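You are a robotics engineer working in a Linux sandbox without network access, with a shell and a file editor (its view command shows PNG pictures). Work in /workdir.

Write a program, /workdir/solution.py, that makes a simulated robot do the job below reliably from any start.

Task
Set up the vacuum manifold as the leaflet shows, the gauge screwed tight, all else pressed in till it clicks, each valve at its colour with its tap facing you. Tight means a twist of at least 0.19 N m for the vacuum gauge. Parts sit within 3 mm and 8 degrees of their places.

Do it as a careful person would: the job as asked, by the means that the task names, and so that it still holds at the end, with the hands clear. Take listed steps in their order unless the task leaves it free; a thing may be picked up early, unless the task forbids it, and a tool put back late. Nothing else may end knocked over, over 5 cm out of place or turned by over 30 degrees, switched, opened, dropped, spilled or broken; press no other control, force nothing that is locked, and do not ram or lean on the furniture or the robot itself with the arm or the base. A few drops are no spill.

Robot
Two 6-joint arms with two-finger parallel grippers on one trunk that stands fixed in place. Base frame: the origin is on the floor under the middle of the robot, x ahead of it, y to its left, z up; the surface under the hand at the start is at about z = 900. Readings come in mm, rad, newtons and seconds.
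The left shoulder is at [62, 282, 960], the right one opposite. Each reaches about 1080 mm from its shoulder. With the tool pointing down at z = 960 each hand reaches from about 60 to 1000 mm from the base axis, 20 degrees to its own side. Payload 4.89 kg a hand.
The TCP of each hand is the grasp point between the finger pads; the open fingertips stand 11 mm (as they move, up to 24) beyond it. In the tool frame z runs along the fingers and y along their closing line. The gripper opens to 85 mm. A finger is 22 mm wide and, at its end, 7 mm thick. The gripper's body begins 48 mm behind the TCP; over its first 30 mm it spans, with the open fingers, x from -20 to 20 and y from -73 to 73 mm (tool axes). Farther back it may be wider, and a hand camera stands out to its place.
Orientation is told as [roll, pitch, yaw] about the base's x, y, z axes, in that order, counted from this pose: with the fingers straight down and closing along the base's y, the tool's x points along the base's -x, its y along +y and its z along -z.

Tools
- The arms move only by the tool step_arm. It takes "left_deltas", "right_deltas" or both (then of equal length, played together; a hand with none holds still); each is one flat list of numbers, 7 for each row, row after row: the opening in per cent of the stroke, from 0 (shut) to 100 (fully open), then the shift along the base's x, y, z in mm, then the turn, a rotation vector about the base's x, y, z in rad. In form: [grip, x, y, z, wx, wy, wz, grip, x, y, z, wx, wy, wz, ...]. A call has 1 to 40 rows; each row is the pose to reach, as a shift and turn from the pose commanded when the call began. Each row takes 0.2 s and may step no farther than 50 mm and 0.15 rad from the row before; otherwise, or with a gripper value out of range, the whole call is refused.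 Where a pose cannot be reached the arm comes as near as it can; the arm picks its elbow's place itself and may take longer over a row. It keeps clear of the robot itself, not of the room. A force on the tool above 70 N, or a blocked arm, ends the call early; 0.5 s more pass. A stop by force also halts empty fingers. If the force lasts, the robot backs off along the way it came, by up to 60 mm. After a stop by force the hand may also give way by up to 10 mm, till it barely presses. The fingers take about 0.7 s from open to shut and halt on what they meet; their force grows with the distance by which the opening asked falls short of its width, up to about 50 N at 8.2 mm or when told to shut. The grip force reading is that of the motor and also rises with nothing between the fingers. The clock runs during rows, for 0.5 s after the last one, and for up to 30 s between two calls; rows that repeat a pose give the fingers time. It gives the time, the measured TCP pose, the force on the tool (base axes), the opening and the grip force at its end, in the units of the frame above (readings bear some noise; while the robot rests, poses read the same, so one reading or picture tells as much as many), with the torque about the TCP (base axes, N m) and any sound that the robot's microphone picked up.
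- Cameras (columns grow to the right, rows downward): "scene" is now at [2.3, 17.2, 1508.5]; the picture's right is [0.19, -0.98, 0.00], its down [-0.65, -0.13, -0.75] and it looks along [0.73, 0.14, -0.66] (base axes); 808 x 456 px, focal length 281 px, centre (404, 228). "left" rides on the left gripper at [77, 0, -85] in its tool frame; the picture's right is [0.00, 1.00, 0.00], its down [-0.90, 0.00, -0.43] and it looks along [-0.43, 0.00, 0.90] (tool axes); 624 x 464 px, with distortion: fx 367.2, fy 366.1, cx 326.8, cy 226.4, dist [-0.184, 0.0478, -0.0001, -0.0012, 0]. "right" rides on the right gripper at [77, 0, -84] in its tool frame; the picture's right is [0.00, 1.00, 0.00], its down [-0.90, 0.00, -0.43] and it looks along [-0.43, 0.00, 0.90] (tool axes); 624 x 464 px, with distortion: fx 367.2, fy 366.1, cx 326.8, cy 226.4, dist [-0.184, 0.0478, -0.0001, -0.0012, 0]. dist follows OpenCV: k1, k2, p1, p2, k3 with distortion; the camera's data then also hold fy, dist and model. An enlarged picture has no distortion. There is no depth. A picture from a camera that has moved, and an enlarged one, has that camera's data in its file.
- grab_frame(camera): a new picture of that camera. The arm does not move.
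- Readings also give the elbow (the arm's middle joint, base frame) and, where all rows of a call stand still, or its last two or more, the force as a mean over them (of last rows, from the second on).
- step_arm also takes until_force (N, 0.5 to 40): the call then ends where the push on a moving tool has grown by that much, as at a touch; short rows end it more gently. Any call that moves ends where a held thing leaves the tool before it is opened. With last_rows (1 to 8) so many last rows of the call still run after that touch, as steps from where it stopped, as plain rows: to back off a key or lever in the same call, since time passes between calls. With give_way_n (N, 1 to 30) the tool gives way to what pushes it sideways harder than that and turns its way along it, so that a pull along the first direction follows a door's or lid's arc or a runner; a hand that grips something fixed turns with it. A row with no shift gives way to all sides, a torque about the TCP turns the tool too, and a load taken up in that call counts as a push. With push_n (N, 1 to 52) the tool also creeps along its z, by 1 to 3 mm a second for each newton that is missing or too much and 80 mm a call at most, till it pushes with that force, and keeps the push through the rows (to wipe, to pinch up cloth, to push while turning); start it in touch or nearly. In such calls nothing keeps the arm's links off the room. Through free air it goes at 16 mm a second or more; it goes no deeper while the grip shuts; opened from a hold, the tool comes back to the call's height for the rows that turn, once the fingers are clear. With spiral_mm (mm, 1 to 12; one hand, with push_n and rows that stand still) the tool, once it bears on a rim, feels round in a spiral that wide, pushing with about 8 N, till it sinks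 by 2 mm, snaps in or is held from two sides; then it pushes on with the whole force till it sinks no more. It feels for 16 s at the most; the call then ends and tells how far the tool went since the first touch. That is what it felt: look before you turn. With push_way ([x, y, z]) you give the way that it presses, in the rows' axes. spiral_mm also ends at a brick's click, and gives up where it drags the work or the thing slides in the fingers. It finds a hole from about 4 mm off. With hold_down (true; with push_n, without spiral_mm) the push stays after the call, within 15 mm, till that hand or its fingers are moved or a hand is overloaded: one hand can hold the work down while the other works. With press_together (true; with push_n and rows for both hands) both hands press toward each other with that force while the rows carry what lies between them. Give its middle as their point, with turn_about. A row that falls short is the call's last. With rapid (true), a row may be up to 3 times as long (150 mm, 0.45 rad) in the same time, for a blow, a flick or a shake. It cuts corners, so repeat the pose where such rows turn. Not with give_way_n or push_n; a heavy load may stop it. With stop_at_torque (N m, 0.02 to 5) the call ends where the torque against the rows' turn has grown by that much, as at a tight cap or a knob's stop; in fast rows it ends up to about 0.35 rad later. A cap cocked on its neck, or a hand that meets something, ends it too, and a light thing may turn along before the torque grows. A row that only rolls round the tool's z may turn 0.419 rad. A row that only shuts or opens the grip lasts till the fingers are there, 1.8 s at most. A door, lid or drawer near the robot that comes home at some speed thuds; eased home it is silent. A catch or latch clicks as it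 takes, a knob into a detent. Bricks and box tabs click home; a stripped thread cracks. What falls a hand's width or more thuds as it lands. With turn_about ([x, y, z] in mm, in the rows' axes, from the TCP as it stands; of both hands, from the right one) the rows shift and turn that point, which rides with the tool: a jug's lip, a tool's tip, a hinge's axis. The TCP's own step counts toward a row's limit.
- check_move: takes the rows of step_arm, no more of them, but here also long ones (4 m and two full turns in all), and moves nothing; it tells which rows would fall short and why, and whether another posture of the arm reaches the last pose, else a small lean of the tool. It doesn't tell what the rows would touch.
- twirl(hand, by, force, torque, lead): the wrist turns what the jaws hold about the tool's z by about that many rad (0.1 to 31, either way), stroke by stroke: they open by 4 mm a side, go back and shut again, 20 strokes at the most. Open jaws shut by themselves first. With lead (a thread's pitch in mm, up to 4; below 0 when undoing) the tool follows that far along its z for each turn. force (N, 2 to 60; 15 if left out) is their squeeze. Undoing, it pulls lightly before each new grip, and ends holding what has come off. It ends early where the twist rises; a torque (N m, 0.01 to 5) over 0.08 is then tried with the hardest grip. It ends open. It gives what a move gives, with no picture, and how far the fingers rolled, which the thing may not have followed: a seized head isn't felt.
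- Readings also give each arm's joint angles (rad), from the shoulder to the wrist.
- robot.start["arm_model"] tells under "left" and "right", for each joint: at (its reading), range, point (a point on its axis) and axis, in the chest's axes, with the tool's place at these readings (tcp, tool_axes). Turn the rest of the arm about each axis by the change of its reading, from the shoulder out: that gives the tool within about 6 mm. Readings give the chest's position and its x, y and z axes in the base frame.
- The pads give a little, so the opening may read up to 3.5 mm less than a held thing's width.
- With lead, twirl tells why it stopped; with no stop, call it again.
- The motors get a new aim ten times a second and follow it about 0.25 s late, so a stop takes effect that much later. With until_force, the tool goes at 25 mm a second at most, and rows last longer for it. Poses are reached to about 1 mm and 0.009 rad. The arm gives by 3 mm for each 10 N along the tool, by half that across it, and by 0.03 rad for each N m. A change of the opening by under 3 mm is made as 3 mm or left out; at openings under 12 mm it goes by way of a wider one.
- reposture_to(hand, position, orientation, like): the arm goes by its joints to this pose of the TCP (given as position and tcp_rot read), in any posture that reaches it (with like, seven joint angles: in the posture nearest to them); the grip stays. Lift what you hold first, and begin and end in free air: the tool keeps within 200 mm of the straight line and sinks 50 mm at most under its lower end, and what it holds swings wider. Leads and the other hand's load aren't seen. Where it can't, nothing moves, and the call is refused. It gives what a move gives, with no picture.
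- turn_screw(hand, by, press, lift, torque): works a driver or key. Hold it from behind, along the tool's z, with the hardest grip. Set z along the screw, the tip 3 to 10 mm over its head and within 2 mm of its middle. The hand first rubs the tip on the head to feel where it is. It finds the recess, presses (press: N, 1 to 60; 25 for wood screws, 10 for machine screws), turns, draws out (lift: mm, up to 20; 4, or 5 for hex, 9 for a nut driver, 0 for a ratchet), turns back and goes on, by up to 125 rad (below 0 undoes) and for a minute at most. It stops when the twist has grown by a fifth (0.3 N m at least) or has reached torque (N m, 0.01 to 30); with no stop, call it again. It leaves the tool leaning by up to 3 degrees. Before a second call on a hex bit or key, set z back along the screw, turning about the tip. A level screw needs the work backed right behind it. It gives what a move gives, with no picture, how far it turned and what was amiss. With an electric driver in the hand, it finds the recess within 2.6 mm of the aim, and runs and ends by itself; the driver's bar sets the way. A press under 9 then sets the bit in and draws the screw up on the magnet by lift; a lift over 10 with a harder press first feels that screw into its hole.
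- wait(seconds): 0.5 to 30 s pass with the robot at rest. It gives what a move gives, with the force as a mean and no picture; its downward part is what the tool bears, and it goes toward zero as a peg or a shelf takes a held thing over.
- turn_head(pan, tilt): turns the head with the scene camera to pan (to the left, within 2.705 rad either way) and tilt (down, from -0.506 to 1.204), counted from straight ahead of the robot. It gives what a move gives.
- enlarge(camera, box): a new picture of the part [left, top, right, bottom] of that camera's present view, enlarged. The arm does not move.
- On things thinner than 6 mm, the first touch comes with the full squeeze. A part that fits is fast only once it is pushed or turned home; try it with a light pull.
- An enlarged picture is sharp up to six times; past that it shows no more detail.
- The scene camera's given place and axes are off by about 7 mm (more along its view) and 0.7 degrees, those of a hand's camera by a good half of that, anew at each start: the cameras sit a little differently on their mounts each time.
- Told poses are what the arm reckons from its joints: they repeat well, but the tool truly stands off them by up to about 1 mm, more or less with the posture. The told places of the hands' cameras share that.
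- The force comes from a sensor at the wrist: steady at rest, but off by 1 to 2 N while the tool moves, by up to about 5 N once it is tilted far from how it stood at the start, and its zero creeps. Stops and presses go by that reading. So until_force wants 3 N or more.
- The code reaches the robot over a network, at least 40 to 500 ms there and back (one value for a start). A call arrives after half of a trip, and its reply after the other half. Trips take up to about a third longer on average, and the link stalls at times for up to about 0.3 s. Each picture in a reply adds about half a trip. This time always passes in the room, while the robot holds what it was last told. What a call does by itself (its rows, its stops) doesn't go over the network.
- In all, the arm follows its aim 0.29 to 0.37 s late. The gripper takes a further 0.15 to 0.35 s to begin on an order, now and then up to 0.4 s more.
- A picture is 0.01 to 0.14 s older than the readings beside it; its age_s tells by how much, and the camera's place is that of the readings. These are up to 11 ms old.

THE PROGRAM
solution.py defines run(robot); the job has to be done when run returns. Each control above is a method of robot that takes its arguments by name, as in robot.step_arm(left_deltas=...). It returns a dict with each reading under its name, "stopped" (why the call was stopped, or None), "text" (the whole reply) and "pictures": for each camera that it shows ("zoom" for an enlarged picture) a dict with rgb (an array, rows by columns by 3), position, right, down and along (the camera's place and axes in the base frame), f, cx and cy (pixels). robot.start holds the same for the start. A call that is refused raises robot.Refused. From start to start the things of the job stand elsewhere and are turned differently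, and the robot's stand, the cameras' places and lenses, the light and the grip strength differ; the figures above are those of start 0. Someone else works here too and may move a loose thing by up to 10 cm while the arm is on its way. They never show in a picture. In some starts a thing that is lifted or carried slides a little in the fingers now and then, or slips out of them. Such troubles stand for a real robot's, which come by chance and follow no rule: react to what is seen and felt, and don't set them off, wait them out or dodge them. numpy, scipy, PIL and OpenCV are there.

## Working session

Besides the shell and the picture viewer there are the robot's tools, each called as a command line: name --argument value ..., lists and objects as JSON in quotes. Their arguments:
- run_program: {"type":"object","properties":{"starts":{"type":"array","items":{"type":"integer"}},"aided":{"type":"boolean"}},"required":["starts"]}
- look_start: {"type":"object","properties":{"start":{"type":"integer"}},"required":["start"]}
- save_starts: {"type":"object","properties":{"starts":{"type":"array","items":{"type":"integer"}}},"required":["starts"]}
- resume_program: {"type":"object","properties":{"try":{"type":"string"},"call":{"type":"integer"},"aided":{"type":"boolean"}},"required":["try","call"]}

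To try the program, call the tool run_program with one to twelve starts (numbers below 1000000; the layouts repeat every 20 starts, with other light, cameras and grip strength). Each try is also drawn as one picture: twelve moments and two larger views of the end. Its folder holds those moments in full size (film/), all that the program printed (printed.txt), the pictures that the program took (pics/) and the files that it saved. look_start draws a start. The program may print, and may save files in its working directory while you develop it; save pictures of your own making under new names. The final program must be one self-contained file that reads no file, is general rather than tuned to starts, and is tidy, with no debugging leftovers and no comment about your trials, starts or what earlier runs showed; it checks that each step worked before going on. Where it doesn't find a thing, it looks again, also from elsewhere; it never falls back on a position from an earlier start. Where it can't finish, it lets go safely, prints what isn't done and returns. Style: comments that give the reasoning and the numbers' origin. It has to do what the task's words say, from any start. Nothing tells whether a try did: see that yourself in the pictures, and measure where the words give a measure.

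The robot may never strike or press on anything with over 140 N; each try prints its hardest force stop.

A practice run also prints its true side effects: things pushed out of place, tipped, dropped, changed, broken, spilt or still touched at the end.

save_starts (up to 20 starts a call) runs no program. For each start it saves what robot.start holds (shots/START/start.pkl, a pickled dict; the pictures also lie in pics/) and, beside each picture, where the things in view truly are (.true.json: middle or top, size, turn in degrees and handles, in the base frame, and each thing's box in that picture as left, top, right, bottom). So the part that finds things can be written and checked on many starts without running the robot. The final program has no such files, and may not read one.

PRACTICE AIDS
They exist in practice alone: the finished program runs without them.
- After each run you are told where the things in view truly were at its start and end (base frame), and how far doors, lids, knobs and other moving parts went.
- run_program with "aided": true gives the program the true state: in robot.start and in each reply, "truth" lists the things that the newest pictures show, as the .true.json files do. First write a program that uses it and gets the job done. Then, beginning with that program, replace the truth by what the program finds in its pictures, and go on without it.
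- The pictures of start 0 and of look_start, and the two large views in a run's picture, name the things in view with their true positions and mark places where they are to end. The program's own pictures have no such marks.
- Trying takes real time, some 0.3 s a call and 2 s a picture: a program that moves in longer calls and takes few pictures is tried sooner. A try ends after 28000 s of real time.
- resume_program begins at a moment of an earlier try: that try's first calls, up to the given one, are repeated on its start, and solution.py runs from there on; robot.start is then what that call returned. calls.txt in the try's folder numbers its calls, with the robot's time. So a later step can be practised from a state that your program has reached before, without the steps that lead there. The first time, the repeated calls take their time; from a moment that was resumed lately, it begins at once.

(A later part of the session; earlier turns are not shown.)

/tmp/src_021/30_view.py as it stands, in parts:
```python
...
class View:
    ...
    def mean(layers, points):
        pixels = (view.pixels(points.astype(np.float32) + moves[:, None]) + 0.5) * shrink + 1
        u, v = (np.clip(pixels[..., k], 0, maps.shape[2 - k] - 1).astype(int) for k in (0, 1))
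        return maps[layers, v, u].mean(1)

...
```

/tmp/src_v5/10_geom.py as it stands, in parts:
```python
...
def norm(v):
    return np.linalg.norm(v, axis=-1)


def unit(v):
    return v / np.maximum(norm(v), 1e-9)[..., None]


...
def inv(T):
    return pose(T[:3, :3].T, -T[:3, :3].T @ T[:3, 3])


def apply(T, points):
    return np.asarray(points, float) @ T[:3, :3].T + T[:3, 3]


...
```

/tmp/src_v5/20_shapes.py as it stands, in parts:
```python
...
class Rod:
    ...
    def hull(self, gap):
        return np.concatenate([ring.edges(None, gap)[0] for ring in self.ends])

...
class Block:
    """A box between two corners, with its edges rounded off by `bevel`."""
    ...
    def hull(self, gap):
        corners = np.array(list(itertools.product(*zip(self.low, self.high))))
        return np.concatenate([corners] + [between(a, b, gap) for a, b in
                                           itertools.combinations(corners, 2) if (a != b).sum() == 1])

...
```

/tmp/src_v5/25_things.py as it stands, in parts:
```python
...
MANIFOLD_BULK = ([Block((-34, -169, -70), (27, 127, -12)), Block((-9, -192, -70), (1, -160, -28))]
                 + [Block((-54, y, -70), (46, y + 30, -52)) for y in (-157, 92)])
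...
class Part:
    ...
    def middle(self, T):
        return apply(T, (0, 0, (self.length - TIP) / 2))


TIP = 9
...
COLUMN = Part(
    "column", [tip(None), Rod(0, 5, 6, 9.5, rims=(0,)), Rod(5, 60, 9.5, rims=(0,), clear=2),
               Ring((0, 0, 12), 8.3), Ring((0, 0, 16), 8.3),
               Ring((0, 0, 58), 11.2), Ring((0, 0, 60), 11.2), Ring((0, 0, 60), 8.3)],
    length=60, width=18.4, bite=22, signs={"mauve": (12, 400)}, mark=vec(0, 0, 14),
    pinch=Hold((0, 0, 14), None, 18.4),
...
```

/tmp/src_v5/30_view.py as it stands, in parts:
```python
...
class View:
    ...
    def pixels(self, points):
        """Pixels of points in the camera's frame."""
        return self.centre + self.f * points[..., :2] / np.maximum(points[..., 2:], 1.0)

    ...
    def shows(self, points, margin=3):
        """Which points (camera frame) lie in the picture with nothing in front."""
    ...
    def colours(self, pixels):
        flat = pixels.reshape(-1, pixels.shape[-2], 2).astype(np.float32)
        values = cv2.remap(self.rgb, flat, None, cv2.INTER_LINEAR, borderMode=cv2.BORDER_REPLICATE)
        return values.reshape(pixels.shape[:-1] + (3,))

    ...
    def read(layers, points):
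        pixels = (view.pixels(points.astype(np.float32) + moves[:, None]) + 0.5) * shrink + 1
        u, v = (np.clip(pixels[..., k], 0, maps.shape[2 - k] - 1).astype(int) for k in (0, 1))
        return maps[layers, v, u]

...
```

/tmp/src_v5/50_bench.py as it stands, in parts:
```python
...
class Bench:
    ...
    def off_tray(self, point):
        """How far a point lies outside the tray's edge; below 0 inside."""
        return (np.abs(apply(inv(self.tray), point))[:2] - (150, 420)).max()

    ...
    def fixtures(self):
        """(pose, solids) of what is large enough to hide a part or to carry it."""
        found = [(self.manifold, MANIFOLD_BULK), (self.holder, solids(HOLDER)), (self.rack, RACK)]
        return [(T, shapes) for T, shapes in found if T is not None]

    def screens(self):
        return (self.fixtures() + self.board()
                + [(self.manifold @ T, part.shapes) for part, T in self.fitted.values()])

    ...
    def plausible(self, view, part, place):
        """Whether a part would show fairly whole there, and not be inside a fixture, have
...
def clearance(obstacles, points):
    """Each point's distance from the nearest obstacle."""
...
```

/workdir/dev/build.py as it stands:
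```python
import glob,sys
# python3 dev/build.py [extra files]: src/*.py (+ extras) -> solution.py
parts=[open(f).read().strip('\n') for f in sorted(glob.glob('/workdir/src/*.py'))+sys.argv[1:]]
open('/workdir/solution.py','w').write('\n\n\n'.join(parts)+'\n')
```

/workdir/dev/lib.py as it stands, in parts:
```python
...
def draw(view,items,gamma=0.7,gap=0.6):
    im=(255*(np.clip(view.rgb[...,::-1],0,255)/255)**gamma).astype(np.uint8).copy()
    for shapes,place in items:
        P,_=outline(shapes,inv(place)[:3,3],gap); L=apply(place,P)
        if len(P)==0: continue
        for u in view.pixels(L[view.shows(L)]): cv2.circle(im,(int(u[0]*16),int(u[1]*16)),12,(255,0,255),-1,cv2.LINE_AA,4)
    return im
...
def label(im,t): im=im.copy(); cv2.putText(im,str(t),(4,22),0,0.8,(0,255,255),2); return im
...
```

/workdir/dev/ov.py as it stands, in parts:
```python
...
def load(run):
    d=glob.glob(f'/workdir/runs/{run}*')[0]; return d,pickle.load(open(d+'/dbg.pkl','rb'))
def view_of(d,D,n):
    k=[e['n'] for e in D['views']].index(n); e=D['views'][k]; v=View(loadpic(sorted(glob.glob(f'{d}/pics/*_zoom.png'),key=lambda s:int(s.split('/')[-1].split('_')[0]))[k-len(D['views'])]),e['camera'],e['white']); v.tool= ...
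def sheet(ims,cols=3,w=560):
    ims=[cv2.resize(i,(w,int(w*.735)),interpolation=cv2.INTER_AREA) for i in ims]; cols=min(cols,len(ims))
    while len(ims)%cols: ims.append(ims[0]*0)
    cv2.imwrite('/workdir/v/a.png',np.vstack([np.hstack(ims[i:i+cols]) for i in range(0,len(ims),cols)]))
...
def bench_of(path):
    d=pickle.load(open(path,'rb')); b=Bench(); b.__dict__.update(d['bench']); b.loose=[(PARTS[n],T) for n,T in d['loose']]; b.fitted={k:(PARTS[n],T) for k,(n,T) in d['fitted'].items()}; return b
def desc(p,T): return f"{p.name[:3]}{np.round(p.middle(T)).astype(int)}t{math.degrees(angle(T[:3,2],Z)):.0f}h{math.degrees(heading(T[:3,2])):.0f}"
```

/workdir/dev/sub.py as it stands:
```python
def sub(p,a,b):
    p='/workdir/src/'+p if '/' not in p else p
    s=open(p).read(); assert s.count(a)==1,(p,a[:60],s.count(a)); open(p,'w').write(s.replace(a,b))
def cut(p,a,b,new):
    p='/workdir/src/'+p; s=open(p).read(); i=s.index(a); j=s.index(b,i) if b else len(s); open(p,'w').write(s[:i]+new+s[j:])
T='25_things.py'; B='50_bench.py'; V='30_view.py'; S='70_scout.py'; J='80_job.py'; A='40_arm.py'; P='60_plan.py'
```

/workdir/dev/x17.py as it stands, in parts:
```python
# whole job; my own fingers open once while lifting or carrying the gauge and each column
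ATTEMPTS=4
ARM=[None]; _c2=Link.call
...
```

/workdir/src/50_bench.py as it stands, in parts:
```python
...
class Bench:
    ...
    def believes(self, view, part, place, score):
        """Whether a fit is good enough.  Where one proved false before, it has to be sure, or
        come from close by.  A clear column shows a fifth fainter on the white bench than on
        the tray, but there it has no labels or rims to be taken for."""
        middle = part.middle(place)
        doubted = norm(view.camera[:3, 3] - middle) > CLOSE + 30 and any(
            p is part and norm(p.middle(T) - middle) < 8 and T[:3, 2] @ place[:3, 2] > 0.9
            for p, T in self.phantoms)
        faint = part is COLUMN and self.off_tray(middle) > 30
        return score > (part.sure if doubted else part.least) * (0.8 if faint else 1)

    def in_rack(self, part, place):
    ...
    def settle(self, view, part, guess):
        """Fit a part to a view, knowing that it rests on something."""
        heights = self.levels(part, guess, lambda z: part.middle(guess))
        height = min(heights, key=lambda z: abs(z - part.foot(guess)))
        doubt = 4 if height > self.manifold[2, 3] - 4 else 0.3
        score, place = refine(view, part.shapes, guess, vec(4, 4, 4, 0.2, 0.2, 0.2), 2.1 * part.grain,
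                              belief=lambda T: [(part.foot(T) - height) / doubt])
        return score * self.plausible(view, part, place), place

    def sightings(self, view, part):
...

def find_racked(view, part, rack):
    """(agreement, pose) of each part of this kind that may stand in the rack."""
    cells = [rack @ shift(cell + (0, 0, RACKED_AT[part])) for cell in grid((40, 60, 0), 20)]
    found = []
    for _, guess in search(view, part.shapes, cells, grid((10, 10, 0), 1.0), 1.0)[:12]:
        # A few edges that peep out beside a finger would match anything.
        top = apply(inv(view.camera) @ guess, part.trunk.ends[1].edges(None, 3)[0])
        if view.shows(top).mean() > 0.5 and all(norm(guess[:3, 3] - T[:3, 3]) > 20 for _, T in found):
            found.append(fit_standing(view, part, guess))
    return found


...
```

View /workdir/v/a.png

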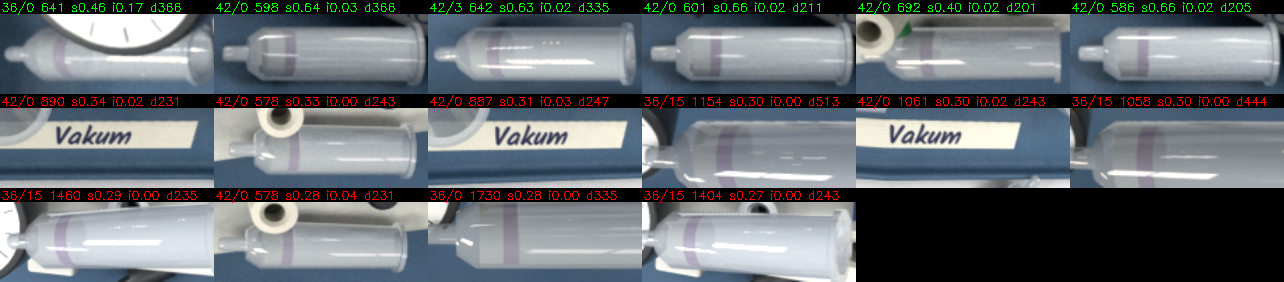

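```bash
cd /workdir && cat > /tmp/e13.py <<'EOF'
exec(open('/workdir/dev/sub.py').read())
sub(B, '''        come from close by.  A clear column shows a fifth fainter on the white bench than on
        the tray, but there it has no labels or rims to be taken for."""''',
'''        come from close by.  A clear column shows a fifth fainter on white or grey."""''')
sub(B, '''        faint = part is COLUMN and self.off_tray(middle) > 30
        return score > (part.sure if doubted else part.least) * (0.8 if faint else 1)
''', '''        return score > (part.sure if doubted else part.least) * (0.8 if part is COLUMN else 1)
''')
sub(B, '''        return score * self.plausible(view, part, place), place
''', '''        genuine = self.plausible(view, part, place) and (part is not COLUMN or evenly_grey(view, place))
        return score * genuine, place
''')
sub(B, '''def find_racked(view, part, rack):''', '''def evenly_grey(view, place):
    """Whether the tube of a column at this pose shows no dark marks.  The tray's paper label
    has much the same outline, but its ink and border darken a tenth of it or more."""
    local = inv(view.camera) @ place
    across = unit(np.cross(Z, inv(local)[:3, 3]))
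    points = apply(local, [z * Z + y * across for z in range(6, 57) for y in range(-7, 8)])
    light = view.colours(view.pixels(points)).mean(1)
    return np.mean((light < 0.62 * np.percentile(light, 70)) & view.shows(points)) < 0.08


def find_racked(view, part, rack):''')
EOF
python3 /tmp/e13.py; cat > dev/t_col3.py <<'EOF'
import sys; sys.argv=['x']
exec(open('/workdir/dev/ov.py').read())
def stat(view,place):
    local = inv(view.camera) @ place
    across = unit(np.cross(Z, inv(local)[:3, 3]))
    points = apply(local, [z * Z + y * across for z in range(6, 57) for y in range(-7, 8)])
    light = view.colours(view.pixels(points)).mean(1)
    return np.mean((light < 0.62 * np.percentile(light, 70)) & view.shows(points))
R={}
for run in ['036_start0','036_start15','042_start0','042_start15','042_start3','042_start6']:
    d,D=load(run); best={}
    for f in D['fits']:
        if f['name']=='column' and (f['who']=='settle' and f['score']>0.3 or f['who']=='fit_standing' and f['score']>.45):
            key=(f['n'],)+tuple(np.round(COLUMN.middle(f['T'])/40).astype(int))
            if f['score']>best.get(key,{'score':0})['score']: best[key]=f
    for f in best.values():
        v=view_of(d,D,f['n']); v.camera=f['camera']; m=COLUMN.middle(f['T'])
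        true=any(norm(m-t['centre'])<9 for t in v.e['truth'] or [] if 'column' in t['name'] and 'holder' not in t['name'])
        R.setdefault((f['who'],true),[]).append((round(stat(v,f['T']),2),round(f['score'],2),run,f['n']))
for k,v in R.items():
    v.sort(reverse=k[1]); print(k,len(v),v[:12])
EOF
timeout 570 python3 dev/t_col3.py
```

```text
('fit_standing', True) 157 [(np.float64(0.04), 0.67, '042_start3', 19), (np.float64(0.01), 0.62, '042_start0', 78), (np.float64(0.0), 0.83, '036_start0', 588), (np.float64(0.0), 0.82, '036_start0', 670), (np.float64(0.0), 0.78, '042_start0', 19), (np.float64(0.0), 0.78, '036_start0', 534), (np.float64(0.0), 0.78, '036_start0', 382), (np.float64(0.0), 0.78, '036_start0', 79), (np.float64(0.0), 0.78, '036_start0', 19), (np.float64(0.0), 0.78, '036_start0', 19), (np.float64(0.0), 0.77, '042_start0', 19), (np.float64(0.0), 0.77, '036_start0', 613)]
('settle', False) 408 [(np.float64(0.0), 0.3, '036_start15', 1154), (np.float64(0.0), 0.3, '036_start15', 2706), (np.float64(0.0), 0.31, '036_start15', 1976), (np.float64(0.0), 0.33, '042_start0', 578), (np.float64(0.0), 0.33, '042_start0', 686), (np.float64(0.13), 0.36, '042_start0', 565), (np.float64(0.16), 0.3, '042_start0', 852), (np.float64(0.18), 0.31, '036_start0', 960), (np.float64(0.18), 0.31, '036_start0', 1000), (np.float64(0.18), 0.31, '036_start0', 1240), (np.float64(0.18), 0.31, '036_start0', 1421), (np.float64(0.18), 0.31, '036_start0', 1788)]
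('settle', True) 40 [(np.float64(0.19), 0.49, '036_start0', 743), (np.float64(0.18), 0.46, '036_start0', 641), (np.float64(0.03), 0.66, '042_start0', 601), (np.float64(0.03), 0.64, '042_start0', 598), (np.float64(0.03), 0.63, '042_start3', 642), (np.float64(0.03), 0.4, '042_start0', 692), (np.float64(0.02), 0.66, '042_start0', 681), (np.float64(0.02), 0.66, '042_start0', 678), (np.float64(0.02), 0.66, '042_start0', 586), (np.float64(0.02), 0.65, '042_start0', 672), (np.float64(0.02), 0.64, '042_start3', 723), (np.float64(0.02), 0.38, '042_start0', 1062)]
```

```bash
cd /workdir && sed -i 's/^ATTEMPTS=4/ATTEMPTS=6/' dev/x17.py && python3 dev/build.py && python3 dev/lint.py; python3 dev/build.py dev/wrap.py dev/x17.py
```

```text
unused def run
unused arg edges eye
unused arg edges eye
unused arg edges eye
unused arg edges gap
max line 110 lines 2184 triple blank 0
```

run_program --starts '[0,15,6,8]' --aided true

```text
start 0: the program ran to its end; ended at 1712 s after 767 calls; force stops 2, the hardest at 70 N; side effects: none; picture: runs/043_start0/film.png
truly, at the start (base frame, mm): vacuum gauge middle [657.0, -248.0, 950.0], turned -90.0 degrees; luer stopper middle [635.0, 515.0, 911.0], turned 25.0 degrees; luer stopper middle [709.0, 73.0, 911.0], turned -106.0 degrees; red luer valve middle [661.0, 306.0, 912.0], turned -45.0 degrees; yellow luer valve middle [617.0, 465.0, 931.0], turned -90.0 degrees; green luer valve middle [687.0, 465.0, 931.0], turned -90.0 degrees; blue luer valve middle [557.0, 349.0, 912.0], turned 72.0 degrees; binding column middle [622.0, -140.0, 942.0], turned -90.0 degrees; binding column middle [622.0, -190.0, 942.0], turned -90.0 degrees; binding column middle [692.0, -140.0, 942.0], turned -90.0 degrees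; binding column middle [692.0, -190.0, 942.0], turned -90.0 degrees; vacuum manifold middle [607.0, 108.0, 934.0], turned -90.0 degrees; valve holder middle [657.0, 410.0, 912.0], turned -90.0 degrees; manifold tray middle [657.0, 110.0, 906.0], turned -90.0 degrees
truly, at the end (base frame, mm): vacuum gauge middle [610.0, -4.0, 977.0], turned 155.0 degrees; luer stopper middle [610.0, 45.0, 969.0], turned 166.0 degrees; luer stopper middle [611.0, 165.0, 969.0], turned -131.0 degrees; red luer valve middle [607.0, 245.0, 976.0], turned -89.0 degrees; yellow luer valve middle [606.0, 205.0, 975.0], turned -89.0 degrees; green luer valve middle [606.0, 125.0, 975.0], turned -90.0 degrees; blue luer valve middle [606.0, 85.0, 975.0], turned -91.0 degrees; binding column middle [610.0, 85.0, 1022.0], turned -40.0 degrees; binding column middle [611.0, 125.0, 1022.0], turned -106.0 degrees; binding column middle [611.0, 205.0, 1022.0], turned -69.0 degrees; binding column middle [611.0, 245.0, 1022.0], turned -91.0 degrees; valve holder middle [658.0, 408.0, 912.0], turned -90.0 degrees
truly, parts that move: rear unit fourth drawer slides from 0 (shut) to 300 (open) mm: 0 at the start, 0 to 0 on the way, 0 at the end; film box flap turns from 0 (shut) to 120 (open) degrees: 16 at the start, 16 to 16 on the way, 16 at the end
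 61  122.6   !! the right arm was stopped: INJECTED
488 1149.5   !! the right arm was stopped: INJECTED
552 1273.9   !! the right arm was stopped: INJECTED
611 1383.5   !! the right arm was stopped: INJECTED
674 1504.3    !! the left arm was stopped: INJECTED
cpu 204

start 15: the program ran to its end; ended at 1526 s after 812 calls; force stops 0; side effects: none; picture: runs/043_start15/film.png
truly, at the start (base frame, mm): vacuum gauge middle [807.0, -248.0, 950.0], turned -90.0 degrees; luer stopper middle [902.0, 378.0, 911.0], turned 97.0 degrees; luer stopper middle [839.0, 148.0, 911.0], turned -30.0 degrees; red luer valve middle [903.0, 426.0, 912.0], turned -108.0 degrees; yellow luer valve middle [706.0, 461.0, 912.0], turned -146.0 degrees; green luer valve middle [891.0, 475.0, 912.0], turned -155.0 degrees; blue luer valve middle [730.0, 383.0, 912.0], turned -80.0 degrees; binding column middle [772.0, -140.0, 942.0], turned -90.0 degrees; binding column middle [772.0, -190.0, 942.0], turned -90.0 degrees; binding column middle [842.0, -140.0, 942.0], turned -90.0 degrees; binding column middle [842.0, -190.0, 942.0], turned -90.0 degrees; vacuum manifold middle [757.0, 108.0, 934.0], turned -90.0 degrees; valve holder middle [807.0, 410.0, 912.0], turned -90.0 degrees
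truly, at the end (base frame, mm): vacuum gauge middle [760.0, -4.0, 977.0], turned -121.0 degrees; luer stopper middle [761.0, 45.0, 969.0], turned -61.0 degrees; luer stopper middle [761.0, 165.0, 969.0], turned -100.0 degrees; red luer valve middle [757.0, 245.0, 975.0], turned -90.0 degrees; yellow luer valve middle [757.0, 205.0, 976.0], turned -90.0 degrees; green luer valve middle [756.0, 125.0, 975.0], turned -90.0 degrees; blue luer valve middle [756.0, 85.0, 975.0], turned -88.0 degrees; binding column middle [761.0, 85.0, 1022.0], turned -169.0 degrees; binding column middle [761.0, 125.0, 1022.0], turned -104.0 degrees; binding column middle [761.0, 205.0, 1022.0], turned -71.0 degrees; binding column middle [761.0, 245.0, 1022.0], turned -90.0 degrees
truly, parts that move: rear unit fourth drawer slides from 0 (shut) to 300 (open) mm: 0 at the start, 0 to 0 on the way, 0 at the end; film box flap turns from 0 (shut) to 120 (open) degrees: 16 at the start, 16 to 16 on the way, 16 at the end
 60   98.5   !! the right arm was stopped: INJECTED
522 1034.1   !! the right arm was stopped: INJECTED
590 1142.8   !! the right arm was stopped: INJECTED
649 1233.0   !! the right arm was stopped: INJECTED
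723 1356.6   !! the left arm was stopped: INJECTED
cpu 209

start 6: the program ran to its end; ended at 1558 s after 823 calls; force stops 0; side effects: none; picture: runs/043_start6/film.png
truly, at the start (base frame, mm): vacuum gauge middle [707.0, -298.0, 950.0], turned -90.0 degrees; luer stopper middle [580.0, 365.0, 911.0], turned -143.0 degrees; luer stopper middle [831.0, 326.0, 911.0], turned -14.0 degrees; red luer valve middle [778.0, 387.0, 912.0], turned 175.0 degrees; yellow luer valve middle [632.0, 466.0, 916.0], turned -64.0 degrees; green luer valve middle [758.0, 452.0, 912.0], turned 112.0 degrees; blue luer valve middle [624.0, 299.0, 912.0], turned 148.0 degrees; binding column middle [672.0, -190.0, 942.0], turned -90.0 degrees; binding column middle [672.0, -240.0, 942.0], turned -90.0 degrees; binding column middle [742.0, -190.0, 942.0], turned -90.0 degrees; binding column middle [742.0, -240.0, 942.0], turned -90.0 degrees; vacuum manifold middle [657.0, 58.0, 934.0], turned -90.0 degrees; column holder middle [707.0, -240.0, 921.0], turned -90.0 degrees
truly, at the end (base frame, mm): vacuum gauge middle [661.0, -54.0, 977.0], turned -37.0 degrees; luer stopper middle [661.0, -5.0, 969.0], turned -88.0 degrees; luer stopper middle [661.0, 115.0, 969.0], turned -104.0 degrees; red luer valve middle [657.0, 195.0, 975.0], turned -88.0 degrees; yellow luer valve middle [657.0, 155.0, 975.0], turned -90.0 degrees; green luer valve middle [656.0, 75.0, 976.0], turned -89.0 degrees; blue luer valve middle [656.0, 35.0, 975.0], turned -89.0 degrees; binding column middle [661.0, 35.0, 1022.0], turned 135.0 degrees; binding column middle [661.0, 155.0, 1022.0], turned -60.0 degrees; binding column middle [661.0, 75.0, 1022.0], turned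 167.0 degrees; binding column middle [661.0, 195.0, 1022.0], turned -90.0 degrees; valve holder middle [707.0, 360.0, 912.0], turned -90.0 degrees
truly, parts that move: rear unit fourth drawer slides from 0 (shut) to 300 (open) mm: 0 at the start, 0 to 0 on the way, 0 at the end; film box flap turns from 0 (shut) to 120 (open) degrees: 16 at the start, 16 to 16 on the way, 16 at the end
 60  102.4   !! the right arm was stopped: INJECTED
544 1068.9   !! the right arm was stopped: INJECTED
612 1184.8   !! the right arm was stopped: INJECTED
678 1291.9    !! the right arm was stopped: INJECTED
757 1440.1    !! the left arm was stopped: INJECTED
cpu 256

start 8: the program ran to its end; ended at 1661 s after 893 calls; force stops 0; side effects: none; picture: runs/043_start8/film.png
truly, at the start (base frame, mm): vacuum gauge middle [807.0, -248.0, 950.0], turned -90.0 degrees; luer stopper middle [857.0, 87.0, 911.0], turned -112.0 degrees; luer stopper middle [786.0, 504.0, 911.0], turned 64.0 degrees; red luer valve middle [835.0, 305.0, 912.0], turned -52.0 degrees; yellow luer valve middle [695.0, 453.0, 912.0], turned -91.0 degrees; green luer valve middle [880.0, 438.0, 912.0], turned 177.0 degrees; blue luer valve middle [729.0, 300.0, 912.0], turned 33.0 degrees; binding column middle [772.0, -140.0, 942.0], turned -90.0 degrees; binding column middle [772.0, -190.0, 942.0], turned -90.0 degrees; binding column middle [842.0, -140.0, 942.0], turned -90.0 degrees; binding column middle [842.0, -190.0, 942.0], turned -90.0 degrees; vacuum manifold middle [757.0, 108.0, 934.0], turned -90.0 degrees
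truly, at the end (base frame, mm): vacuum gauge middle [760.0, -4.0, 977.0], turned -88.0 degrees; luer stopper middle [761.0, 165.0, 969.0], turned -105.0 degrees; luer stopper middle [760.0, 45.0, 969.0], turned 104.0 degrees; red luer valve middle [757.0, 245.0, 975.0], turned -90.0 degrees; yellow luer valve middle [757.0, 204.0, 975.0], turned -88.0 degrees; green luer valve middle [756.0, 125.0, 975.0], turned -90.0 degrees; blue luer valve middle [756.0, 84.0, 976.0], turned -88.0 degrees; binding column middle [761.0, 124.0, 1022.0], turned -143.0 degrees; binding column middle [768.0, -56.0, 933.0], turned -109.0 degrees; binding column middle [761.0, 204.0, 1022.0], turned -55.0 degrees; binding column middle [761.0, 245.0, 1022.0], turned -91.0 degrees
truly, parts that move: rear unit fourth drawer slides from 0 (shut) to 300 (open) mm: 0 at the start, 0 to 0 on the way, 0 at the end; film box flap turns from 0 (shut) to 120 (open) degrees: 16 at the start, 16 to 16 on the way, 16 at the end
720 1336.9    !! the column isn't where it was
753 1395.7     !! the column isn't where it was
786 1458.8     !! the column isn't where it was
828 1545.0    !! the left hand met something on its way
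861 1599.8    !! the right hand met something on its way
891 1656.3    !! the left hand met something on its way
891 1656.3 !! Not done the column on valve 5
cpu 284
```

```bash
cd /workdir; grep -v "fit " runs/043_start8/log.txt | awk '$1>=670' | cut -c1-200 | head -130
```

```text
With the gauge: the right arm was stopped: INJECTED.
With the column on valve 1: the right arm was stopped: INJECTED.
With the column on valve 2: the right arm was stopped: INJECTED.
With the column on valve 4: the right arm was stopped: INJECTED.
692 1283.3    spot 0.33 col[779 -51 926]t56
692 1283.3    spot 0.32 col[781 -47 928]t49
692 1283.3 fit_part column 
692 1283.3  fetch column 
692 1283.3   seek column
692 1283.3   take_top column  
692 1283.3      grasp right c0.03 w18.4 lean22 yaw42 [ 773.78 -147.98  976.94] 0.0s
692 1283.3    take right column  
692 1283.3       grasp right c0.03 w18.4 lean22 yaw42 [ 773.78 -147.98  976.94] 0.0s
695 1288.5       grasp right c0.00 w18.4 lean22 yaw41 [ 772.81 -147.25  977.99] 0.0s
699 1296.3       shut right 18.9 43.7 [-0.9 -0.6  2.1]
700 1298.6  line_up right 
704 1304.1     load w18.9 [17.44 -0.04 59.35] axis [-0.35  0.   -0.94] tap [-0.66 -0.71  0.24]
705 1304.1    home [ 758.3   121.73 1057.07]
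705 1304.1  enter right  
707 1309.1     . step_arm right stopped in row 11 (right hand): touch; the commanded pose now lies on the r [] [758.1, 121.3, 1059.0] [-0.5, -0.9, 3.1]
707 1309.1   press_home right 
709 1311.4      . step_arm right  ['heard: snap'] [757.3, 121.1, 1057.4] [-1.0, -1.0, 11.6]
712 1315.4     press column 1.7:9 0.3:12* 0.3:16 0.2:22 0.3:5
712 1315.4    entered [-0.1  -0.73  0.33] [-2.2 -1.1  4.6]
714 1318.9 sits_wrong right column 
716 1318.9 STEP the column on valve 5 0 ['col[779 -51 926]t56']
716 1318.9 fit_part column 
716 1318.9  fetch column 
716 1318.9   seek column
716 1318.9   take_top column  
716 1318.9      grasp right None 0.0s
716 1318.9      grasp right None 0.0s
716 1318.9      grasp right None 0.0s
716 1318.9      grasp right None 0.0s
716 1318.9      grasp right None 0.0s
716 1318.9      grasp right None 0.0s
716 1318.9      grasp right None 0.0s
716 1318.9      grasp right None 0.0s
716 1318.9      grasp right None 0.0s
716 1318.9      grasp right None 0.0s
716 1318.9      grasp right None 0.0s
716 1318.9      grasp right None 0.0s
716 1318.9      grasp right None 0.0s
716 1318.9      grasp right None 0.0s
716 1318.9      grasp right None 0.0s
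716 1318.9      grasp right None 0.0s
716 1318.9      grasp right None 0.0s
716 1318.9      grasp right None 0.0s
716 1318.9      grasp right None 0.0s
716 1318.9      grasp right None 0.0s
716 1318.9      grasp left None 0.0s
716 1318.9      grasp left None 0.0s
716 1318.9      grasp left None 0.0s
716 1318.9      grasp left None 0.0s
716 1318.9      grasp left None 0.0s
716 1318.9      grasp left None 0.0s
716 1318.9      grasp left None 0.0s
716 1318.9      grasp left None 0.0s
716 1318.9      grasp left None 0.0s
716 1318.9      grasp left None 0.0s
716 1318.9      grasp left None 0.0s
716 1318.9      grasp left None 0.0s
716 1318.9      grasp left None 0.0s
716 1318.9      grasp left None 0.0s
716 1318.9      grasp left None 0.0s
716 1318.9      grasp left None 0.0s
716 1318.9      grasp left None 0.0s
716 1318.9      grasp left None 0.0s
716 1318.9      grasp left None 0.0s
716 1318.9      grasp left None 0.0s
716 1318.9      grasp left None 0.0s
716 1318.9      grasp left None 0.0s
716 1318.9     grasp right c6.01 w18.4 lean32 yaw-113 [775.25 -75.02 937.14] 0.2s
716 1318.9     grasp left c2.05 w18.4 lean0 yaw66 [771.88 -67.65 936.82] 3.5s
716 1318.9     grasp right c1.25 w18.4 lean12 yaw74 [776.75 -69.12 936.39] 0.8s
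716 1318.9   take right column  
716 1318.9      grasp right c1.25 w18.4 lean12 yaw74 [776.75 -69.12 936.39] 0.8s
720 1336.9    !! the column isn't where it was
With the column on valve 5: the column isn't where it was.
720 1336.9 STEP the column on valve 5 1 []
720 1336.9 recover column 
720 1336.9  find_manifold left
732 1356.7  find_rack
736 1359.9  find_holder
749 1377.7    spot 0.43 col[769 -56 933]t38
750 1377.7 fit_part column 
750 1377.7  fetch column 
750 1377.7   seek column
750 1377.7   take_top column  
750 1377.7      grasp right None 0.0s
750 1377.7      grasp right None 0.0s
750 1377.7      grasp right None 0.0s
750 1377.7      grasp right None 0.0s
750 1377.7      grasp right None 0.0s
750 1377.7      grasp right None 0.0s
750 1377.7      grasp right c2.97 w18.4 lean10 yaw102 [771.19 -40.92 964.46] 0.0s
750 1377.7    take right column  
750 1377.7       grasp right c2.97 w18.4 lean10 yaw102 [771.19 -40.92 964.46] 0.0s
753 1395.7     !! the column isn't where it was
With the column on valve 5: the column isn't where it was.
753 1395.7 STEP the column on valve 5 2 []
753 1395.7 recover column 
753 1395.7  find_manifold left
765 1415.4  find_rack
769 1418.6  find_holder
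782 1436.2    spot 0.44 col[769 -55 933]t38
783 1436.2 fit_part column 
783 1436.2  fetch column 
783 1436.2   seek column
783 1436.2   take_top column  
783 1436.2      grasp right None 0.0s
783 1436.2      grasp right None 0.0s
783 1436.2      grasp right None 0.0s
783 1436.2      grasp right None 0.0s
783 1436.2      grasp right None 0.0s
783 1436.2      grasp right None 0.0s
783 1436.2      grasp right c6.60 w18.4 lean10 yaw101 [771.5  -40.57 964.33] 0.0s
783 1436.2    take right column  
783 1436.2       grasp right c6.60 w18.4 lean10 yaw101 [771.5  -40.57 964.33] 0.0s
786 1458.8     !! the column isn't where it was
With the column on valve 5: the column isn't where it was.
786 1458.8 STEP the column on valve 5 3 []
786 1458.8 recover column 
786 1458.8  find_manifold left
798 1478.2  find_rack
802 1481.4  find_holder
815 1499.0    spot 0.39 col[768 -57 932]t41
819 1516.9    spot 0.52 col[771 -54 932]t42
819 1516.9    spot 0.47 col[772 -53 931]t43
819 1516.9 fit_part column 
```

```bash
cd /workdir && grep -n "70\b.*N\|above\|!" runs/043_start0/log.txt | grep -v "fit \|spot\|grasp" | cut -c1-220 | head -20
```

```text
42: 61  122.6   !! the right arm was stopped: INJECTED
249:361  888.8     press red valve 7.5:7 6.3:12 5.1:18 4.6:24 3.7:31 -0.2:2*! -0.2:2
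304:413  989.2     press green valve 7.4:8 6.4:13 5.3:18 4.8:24 3.7:30 -0.0:3*! -0.0:1
365:488 1149.5   !! the right arm was stopped: INJECTED
419:552 1273.9   !! the right arm was stopped: INJECTED
474:611 1383.5   !! the right arm was stopped: INJECTED
530:674 1504.3    !! the left arm was stopped: INJECTED
```

```bash
cd /workdir && awk '$1>=716' runs/043_start8/log.txt | grep -v "None" | awk '$1>=786' | cut -c1-200 | tail -60;  python3 dev/ov.py 043_start8 749 753 782 786 819 raw
```

```text
819 1516.9    spot 0.52 col[771 -54 932]t42
819 1516.9    spot 0.47 col[772 -53 931]t43
819 1516.9 fit_part column 
819 1516.9  fetch column 
819 1516.9   seek column
819 1516.9   take_top column  
819 1516.9     grasp left c0.62 w18.4 lean0 yaw83 [769.21 -66.46 940.61] 0.2s
819 1516.9     grasp right c0.58 w18.4 lean0 yaw83 [769.21 -66.46 940.61] 0.2s
819 1516.9   take left column  
819 1516.9      grasp left c0.62 w18.4 lean0 yaw83 [769.21 -66.46 940.61] 0.2s
824 1536.5      spot 0.41 col[769 -53 931]t42
824 1536.5      grasp left c0.21 w18.4 lean0 yaw91 [769.11 -62.44 940.42] 0.1s
826 1541.8      . step_arm left stopped in row 8 (left hand): touch; the commanded pose now lies on the row [] [768.6, -62.2, 957.6] [-0.1, 0.1, 2.7]
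828 1545.0    !! the left hand met something on its way
With the column on valve 5: the left hand met something on its way.
828 1545.0 STEP the column on valve 5 4 ['col[769 -53 931]t42']
828 1545.0 recover column 
828 1545.0  find_manifold left
832 1549.0     fit locate manifold 0.38 [760.97 143.95 965.93] d [-0.98 -0.72  1.1 ] [-0.2  0.3 -0.1]
836 1552.8     fit locate manifold 0.44 [760.93 144.15 962.77] d [-0.23 -0.   -0.59] [-0.2 -0.1  0.1]
841 1562.4    fit check_manifold manifold 0.67 [761.43 144.53 963.63] d [0.5  0.39 0.86] [0.3 0.4 0.1]
842 1562.4  find_rack
846 1565.6     fit locate rack 0.93 [ 807.98 -190.39  902.81] d [ 0.23 -0.27 -0.6 ] [-0.1  0.2 -0. ]
846 1565.6  find_holder
852 1575.3     fit locate holder 0.93 [807.66 410.08 903.22] d [ 0.36 -0.04 -0.52] [0.1 0.3 0. ]
852 1575.3 fit_part column 
852 1575.3  fetch column 
852 1575.3   seek column
852 1575.3   take_top column  
852 1575.3     grasp left c1.47 w18.4 lean10 yaw80 [765.24 -65.3  940.13] 0.3s
852 1575.3     grasp right c0.36 w18.4 lean0 yaw-89 [769.11 -62.44 940.42] 0.1s
852 1575.3   take right column  
852 1575.3      grasp right c0.36 w18.4 lean0 yaw-89 [769.11 -62.44 940.42] 0.1s
857 1592.6      grasp right c0.20 w18.4 lean0 yaw-89 [769.11 -62.44 940.42] 0.1s
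859 1596.7      . step_arm right stopped in row 8 (right hand): touch; the commanded pose now lies on the ro [] [768.9, -62.1, 957.7] [-0.4, -0.8, 2.6]
861 1599.8    !! the right hand met something on its way
With the column on valve 5: the right hand met something on its way.
861 1599.8 STEP the column on valve 5 5 ['col[769 -53 931]t42']
861 1599.8 recover column 
861 1599.8  find_manifold left
867 1608.2     fit locate manifold 0.49 [761.33 145.01 961.89] d [ 0.68  0.25 -0.74] [-0.1 -0.1 -0.1]
872 1618.2    fit check_manifold manifold 0.65 [761.36 144.6  963.47] d [ 0.03 -0.42  1.58] [-0.3  0.3  0.1]
873 1618.2  find_rack
877 1621.5     fit locate rack 0.90 [ 807.53 -190.3   902.86] d [-0.1  -0.12  0.11] [-0.1  0.3 -0. ]
877 1621.5  find_holder
883 1631.2     fit locate holder 0.93 [807.63 409.92 902.91] d [ 0.46 -0.19 -0.99] [ 0.   0.3 -0. ]
883 1631.2 fit_part column 
883 1631.2  fetch column 
883 1631.2   seek column
883 1631.2   take_top column  
883 1631.2     grasp left c1.47 w18.4 lean10 yaw80 [765.24 -65.3  940.13] 0.3s
883 1631.2     grasp right c1.19 w18.4 lean10 yaw-78 [772.34 -61.75 940.13] 0.1s
883 1631.2   take left column  
883 1631.2      grasp left c1.47 w18.4 lean10 yaw80 [765.24 -65.3  940.13] 0.3s
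887 1647.9      spot 0.43 col[769 -53 930]t46
887 1647.9      grasp left c1.36 w18.4 lean11 yaw79 [765.05 -65.81 939.17] 0.2s
889 1653.0      . step_arm left stopped in row 8 (left hand): touch; the commanded pose now lies on the row [] [761.3, -65.6, 959.4] [-0.4, 0.3, 1.8]
891 1656.3    !! the left hand met something on its way
With the column on valve 5: the left hand met something on its way.
891 1656.3 !! Not done the column on valve 5
```

View /workdir/v/a.png

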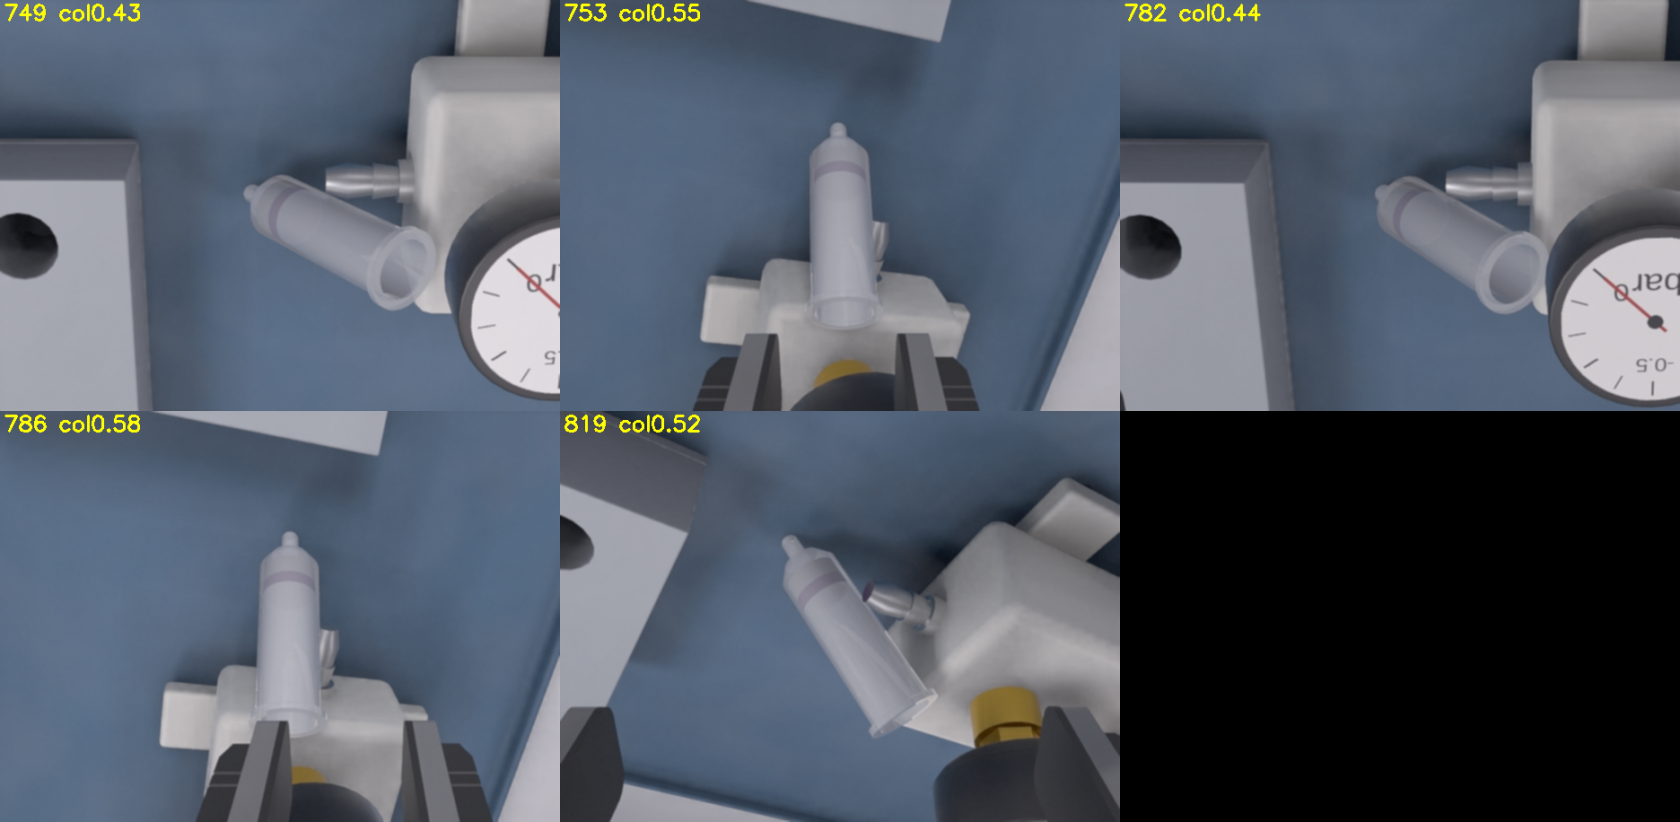

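```bash
cd /workdir && cat > /tmp/t1.py <<'EOF'
import sys; sys.argv=['x']
exec(open('/workdir/dev/ov.py').read())
d,D=load('043_start8'); b=bench_of(d+'/s720.pkl'); print(b.manifold[:3,3])
ims=[]
for n in (749,753,786,819,824,887):
    v=view_of(d,D,n); v.screens+=b.screens()
    f=max((f for f in D['fits'] if f['n']==n and f['name']=='column'),key=lambda f:f['score']); T=f['T']
    body=apply(T,COLUMN.hull[COLUMN.hull[:,2]>=0])
    print(n,f['who'],round(f['score'],2),desc(COLUMN,T),'room',clearance(b.fixtures(),body).min().round(1),'shows',v.shows(apply(inv(v.camera),body)).mean().round(2),'even',evenly_grey(v,T),'plaus',b.plausible(v,COLUMN,T),'tip',apply(T,-TIP*Z))
    v.screens=v.screens[:1]
    ims.append(label(draw(v,[(MANIFOLD_BULK[1:2],inv(v.camera)@b.manifold),(MANIFOLD_BULK[:1],inv(v.camera)@b.manifold),(COLUMN.shapes,inv(v.camera)@T)],gap=1.0),n))
sheet(ims)
EOF
python3 /tmp/t1.py
```

```text
[761.13 144.92 963.27]
749 settle 0.43 col[769 -56 933]t38h90 room 4.5 shows 1.0 even True plaus True tip [768.72 -76.93 905.6 ]
753 settle 0.55 col[769 -56 933]t36h92 room 6.3 shows 1.0 even True plaus False tip [769.17 -75.97 905.27]
786 settle 0.58 col[769 -56 933]t36h92 room 6.3 shows 0.93 even True plaus False tip [769.27 -75.95 905.34]
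819 settle 0.52 col[771 -54 932]t42h83 room 0.5 shows 1.0 even True plaus True tip [767.87 -76.9  906.09]
824 settle 0.41 col[769 -53 931]t42h91 room -0.1 shows 1.0 even True plaus True tip [769.33 -76.62 906.03]
887 settle 0.43 col[769 -53 930]t46h89 room -2.2 shows 0.93 even True plaus True tip [768.98 -78.29 906.14]
```

View /workdir/v/a.png

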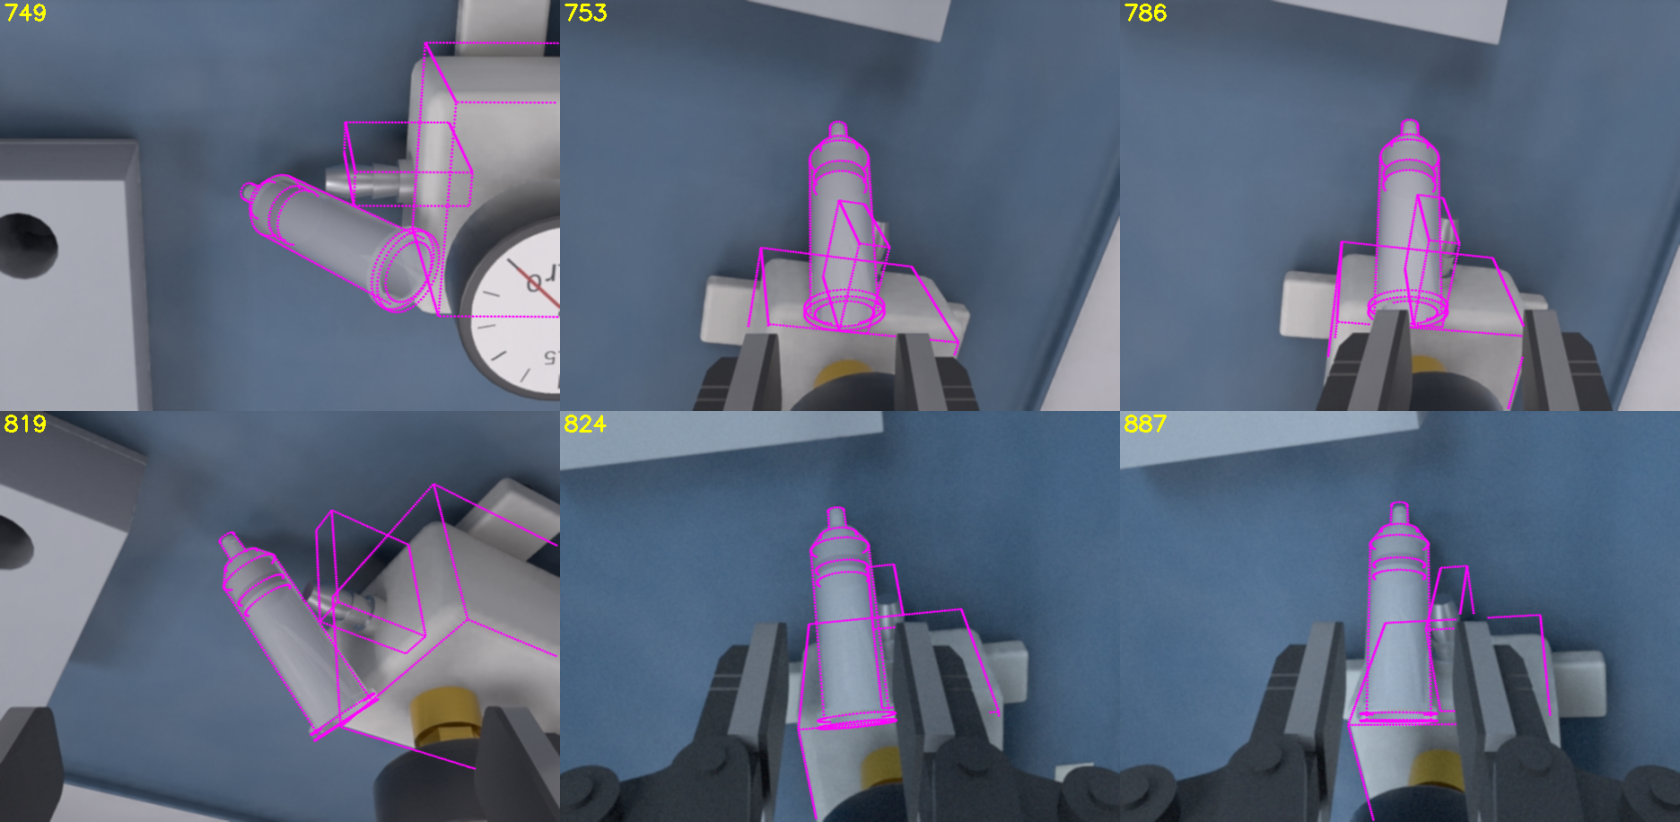

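```bash
cd /workdir && cat > /tmp/t2.py <<'EOF'
import sys; sys.argv=['x']
exec(open('/workdir/dev/ov.py').read())
d,D=load('043_start8'); b=bench_of(d+'/s720.pkl')
print([t for t in D['views'][-1]['truth'] if 'manifold' in t['name']])
for e in D['views']:
    for t in e['truth'] or []:
        if t['name']=='vacuum manifold': last=t
print(last)
NEW=[Block((-34, -174, -70), (27, 127, -12)), Block((-9, -199, -38), (1, -160, -28))]
ims=[]
for n in (749,782,819):
    v=view_of(d,D,n)
    ims.append(label(draw(v,[(NEW[1:2],inv(v.camera)@b.manifold),(NEW[:1],inv(v.camera)@b.manifold)],gap=1.0),n))
sheet(ims)
EOF
python3 /tmp/t2.py
```

```text
[{'name': 'vacuum manifold', 'centre': [757.0, 108.0, 934.0], 'size': [324.0, 100.0, 60.0], 'yaw': -90.0, 'tilt': 0, 'foot_top_z': [904.0, 964.0]}, {'name': 'manifold tray', 'centre': [807.0, 110.0, 906.0], 'size': [840.0, 300.0, 12.0], 'yaw': -90.0, 'tilt': 0, 'foot_top_z': [900.0, 912.0]}]
{'name': 'vacuum manifold', 'centre': [757.0, 108.0, 934.0], 'size': [324.0, 100.0, 60.0], 'yaw': -90.0, 'tilt': 0, 'foot_top_z': [904.0, 964.0]}
```

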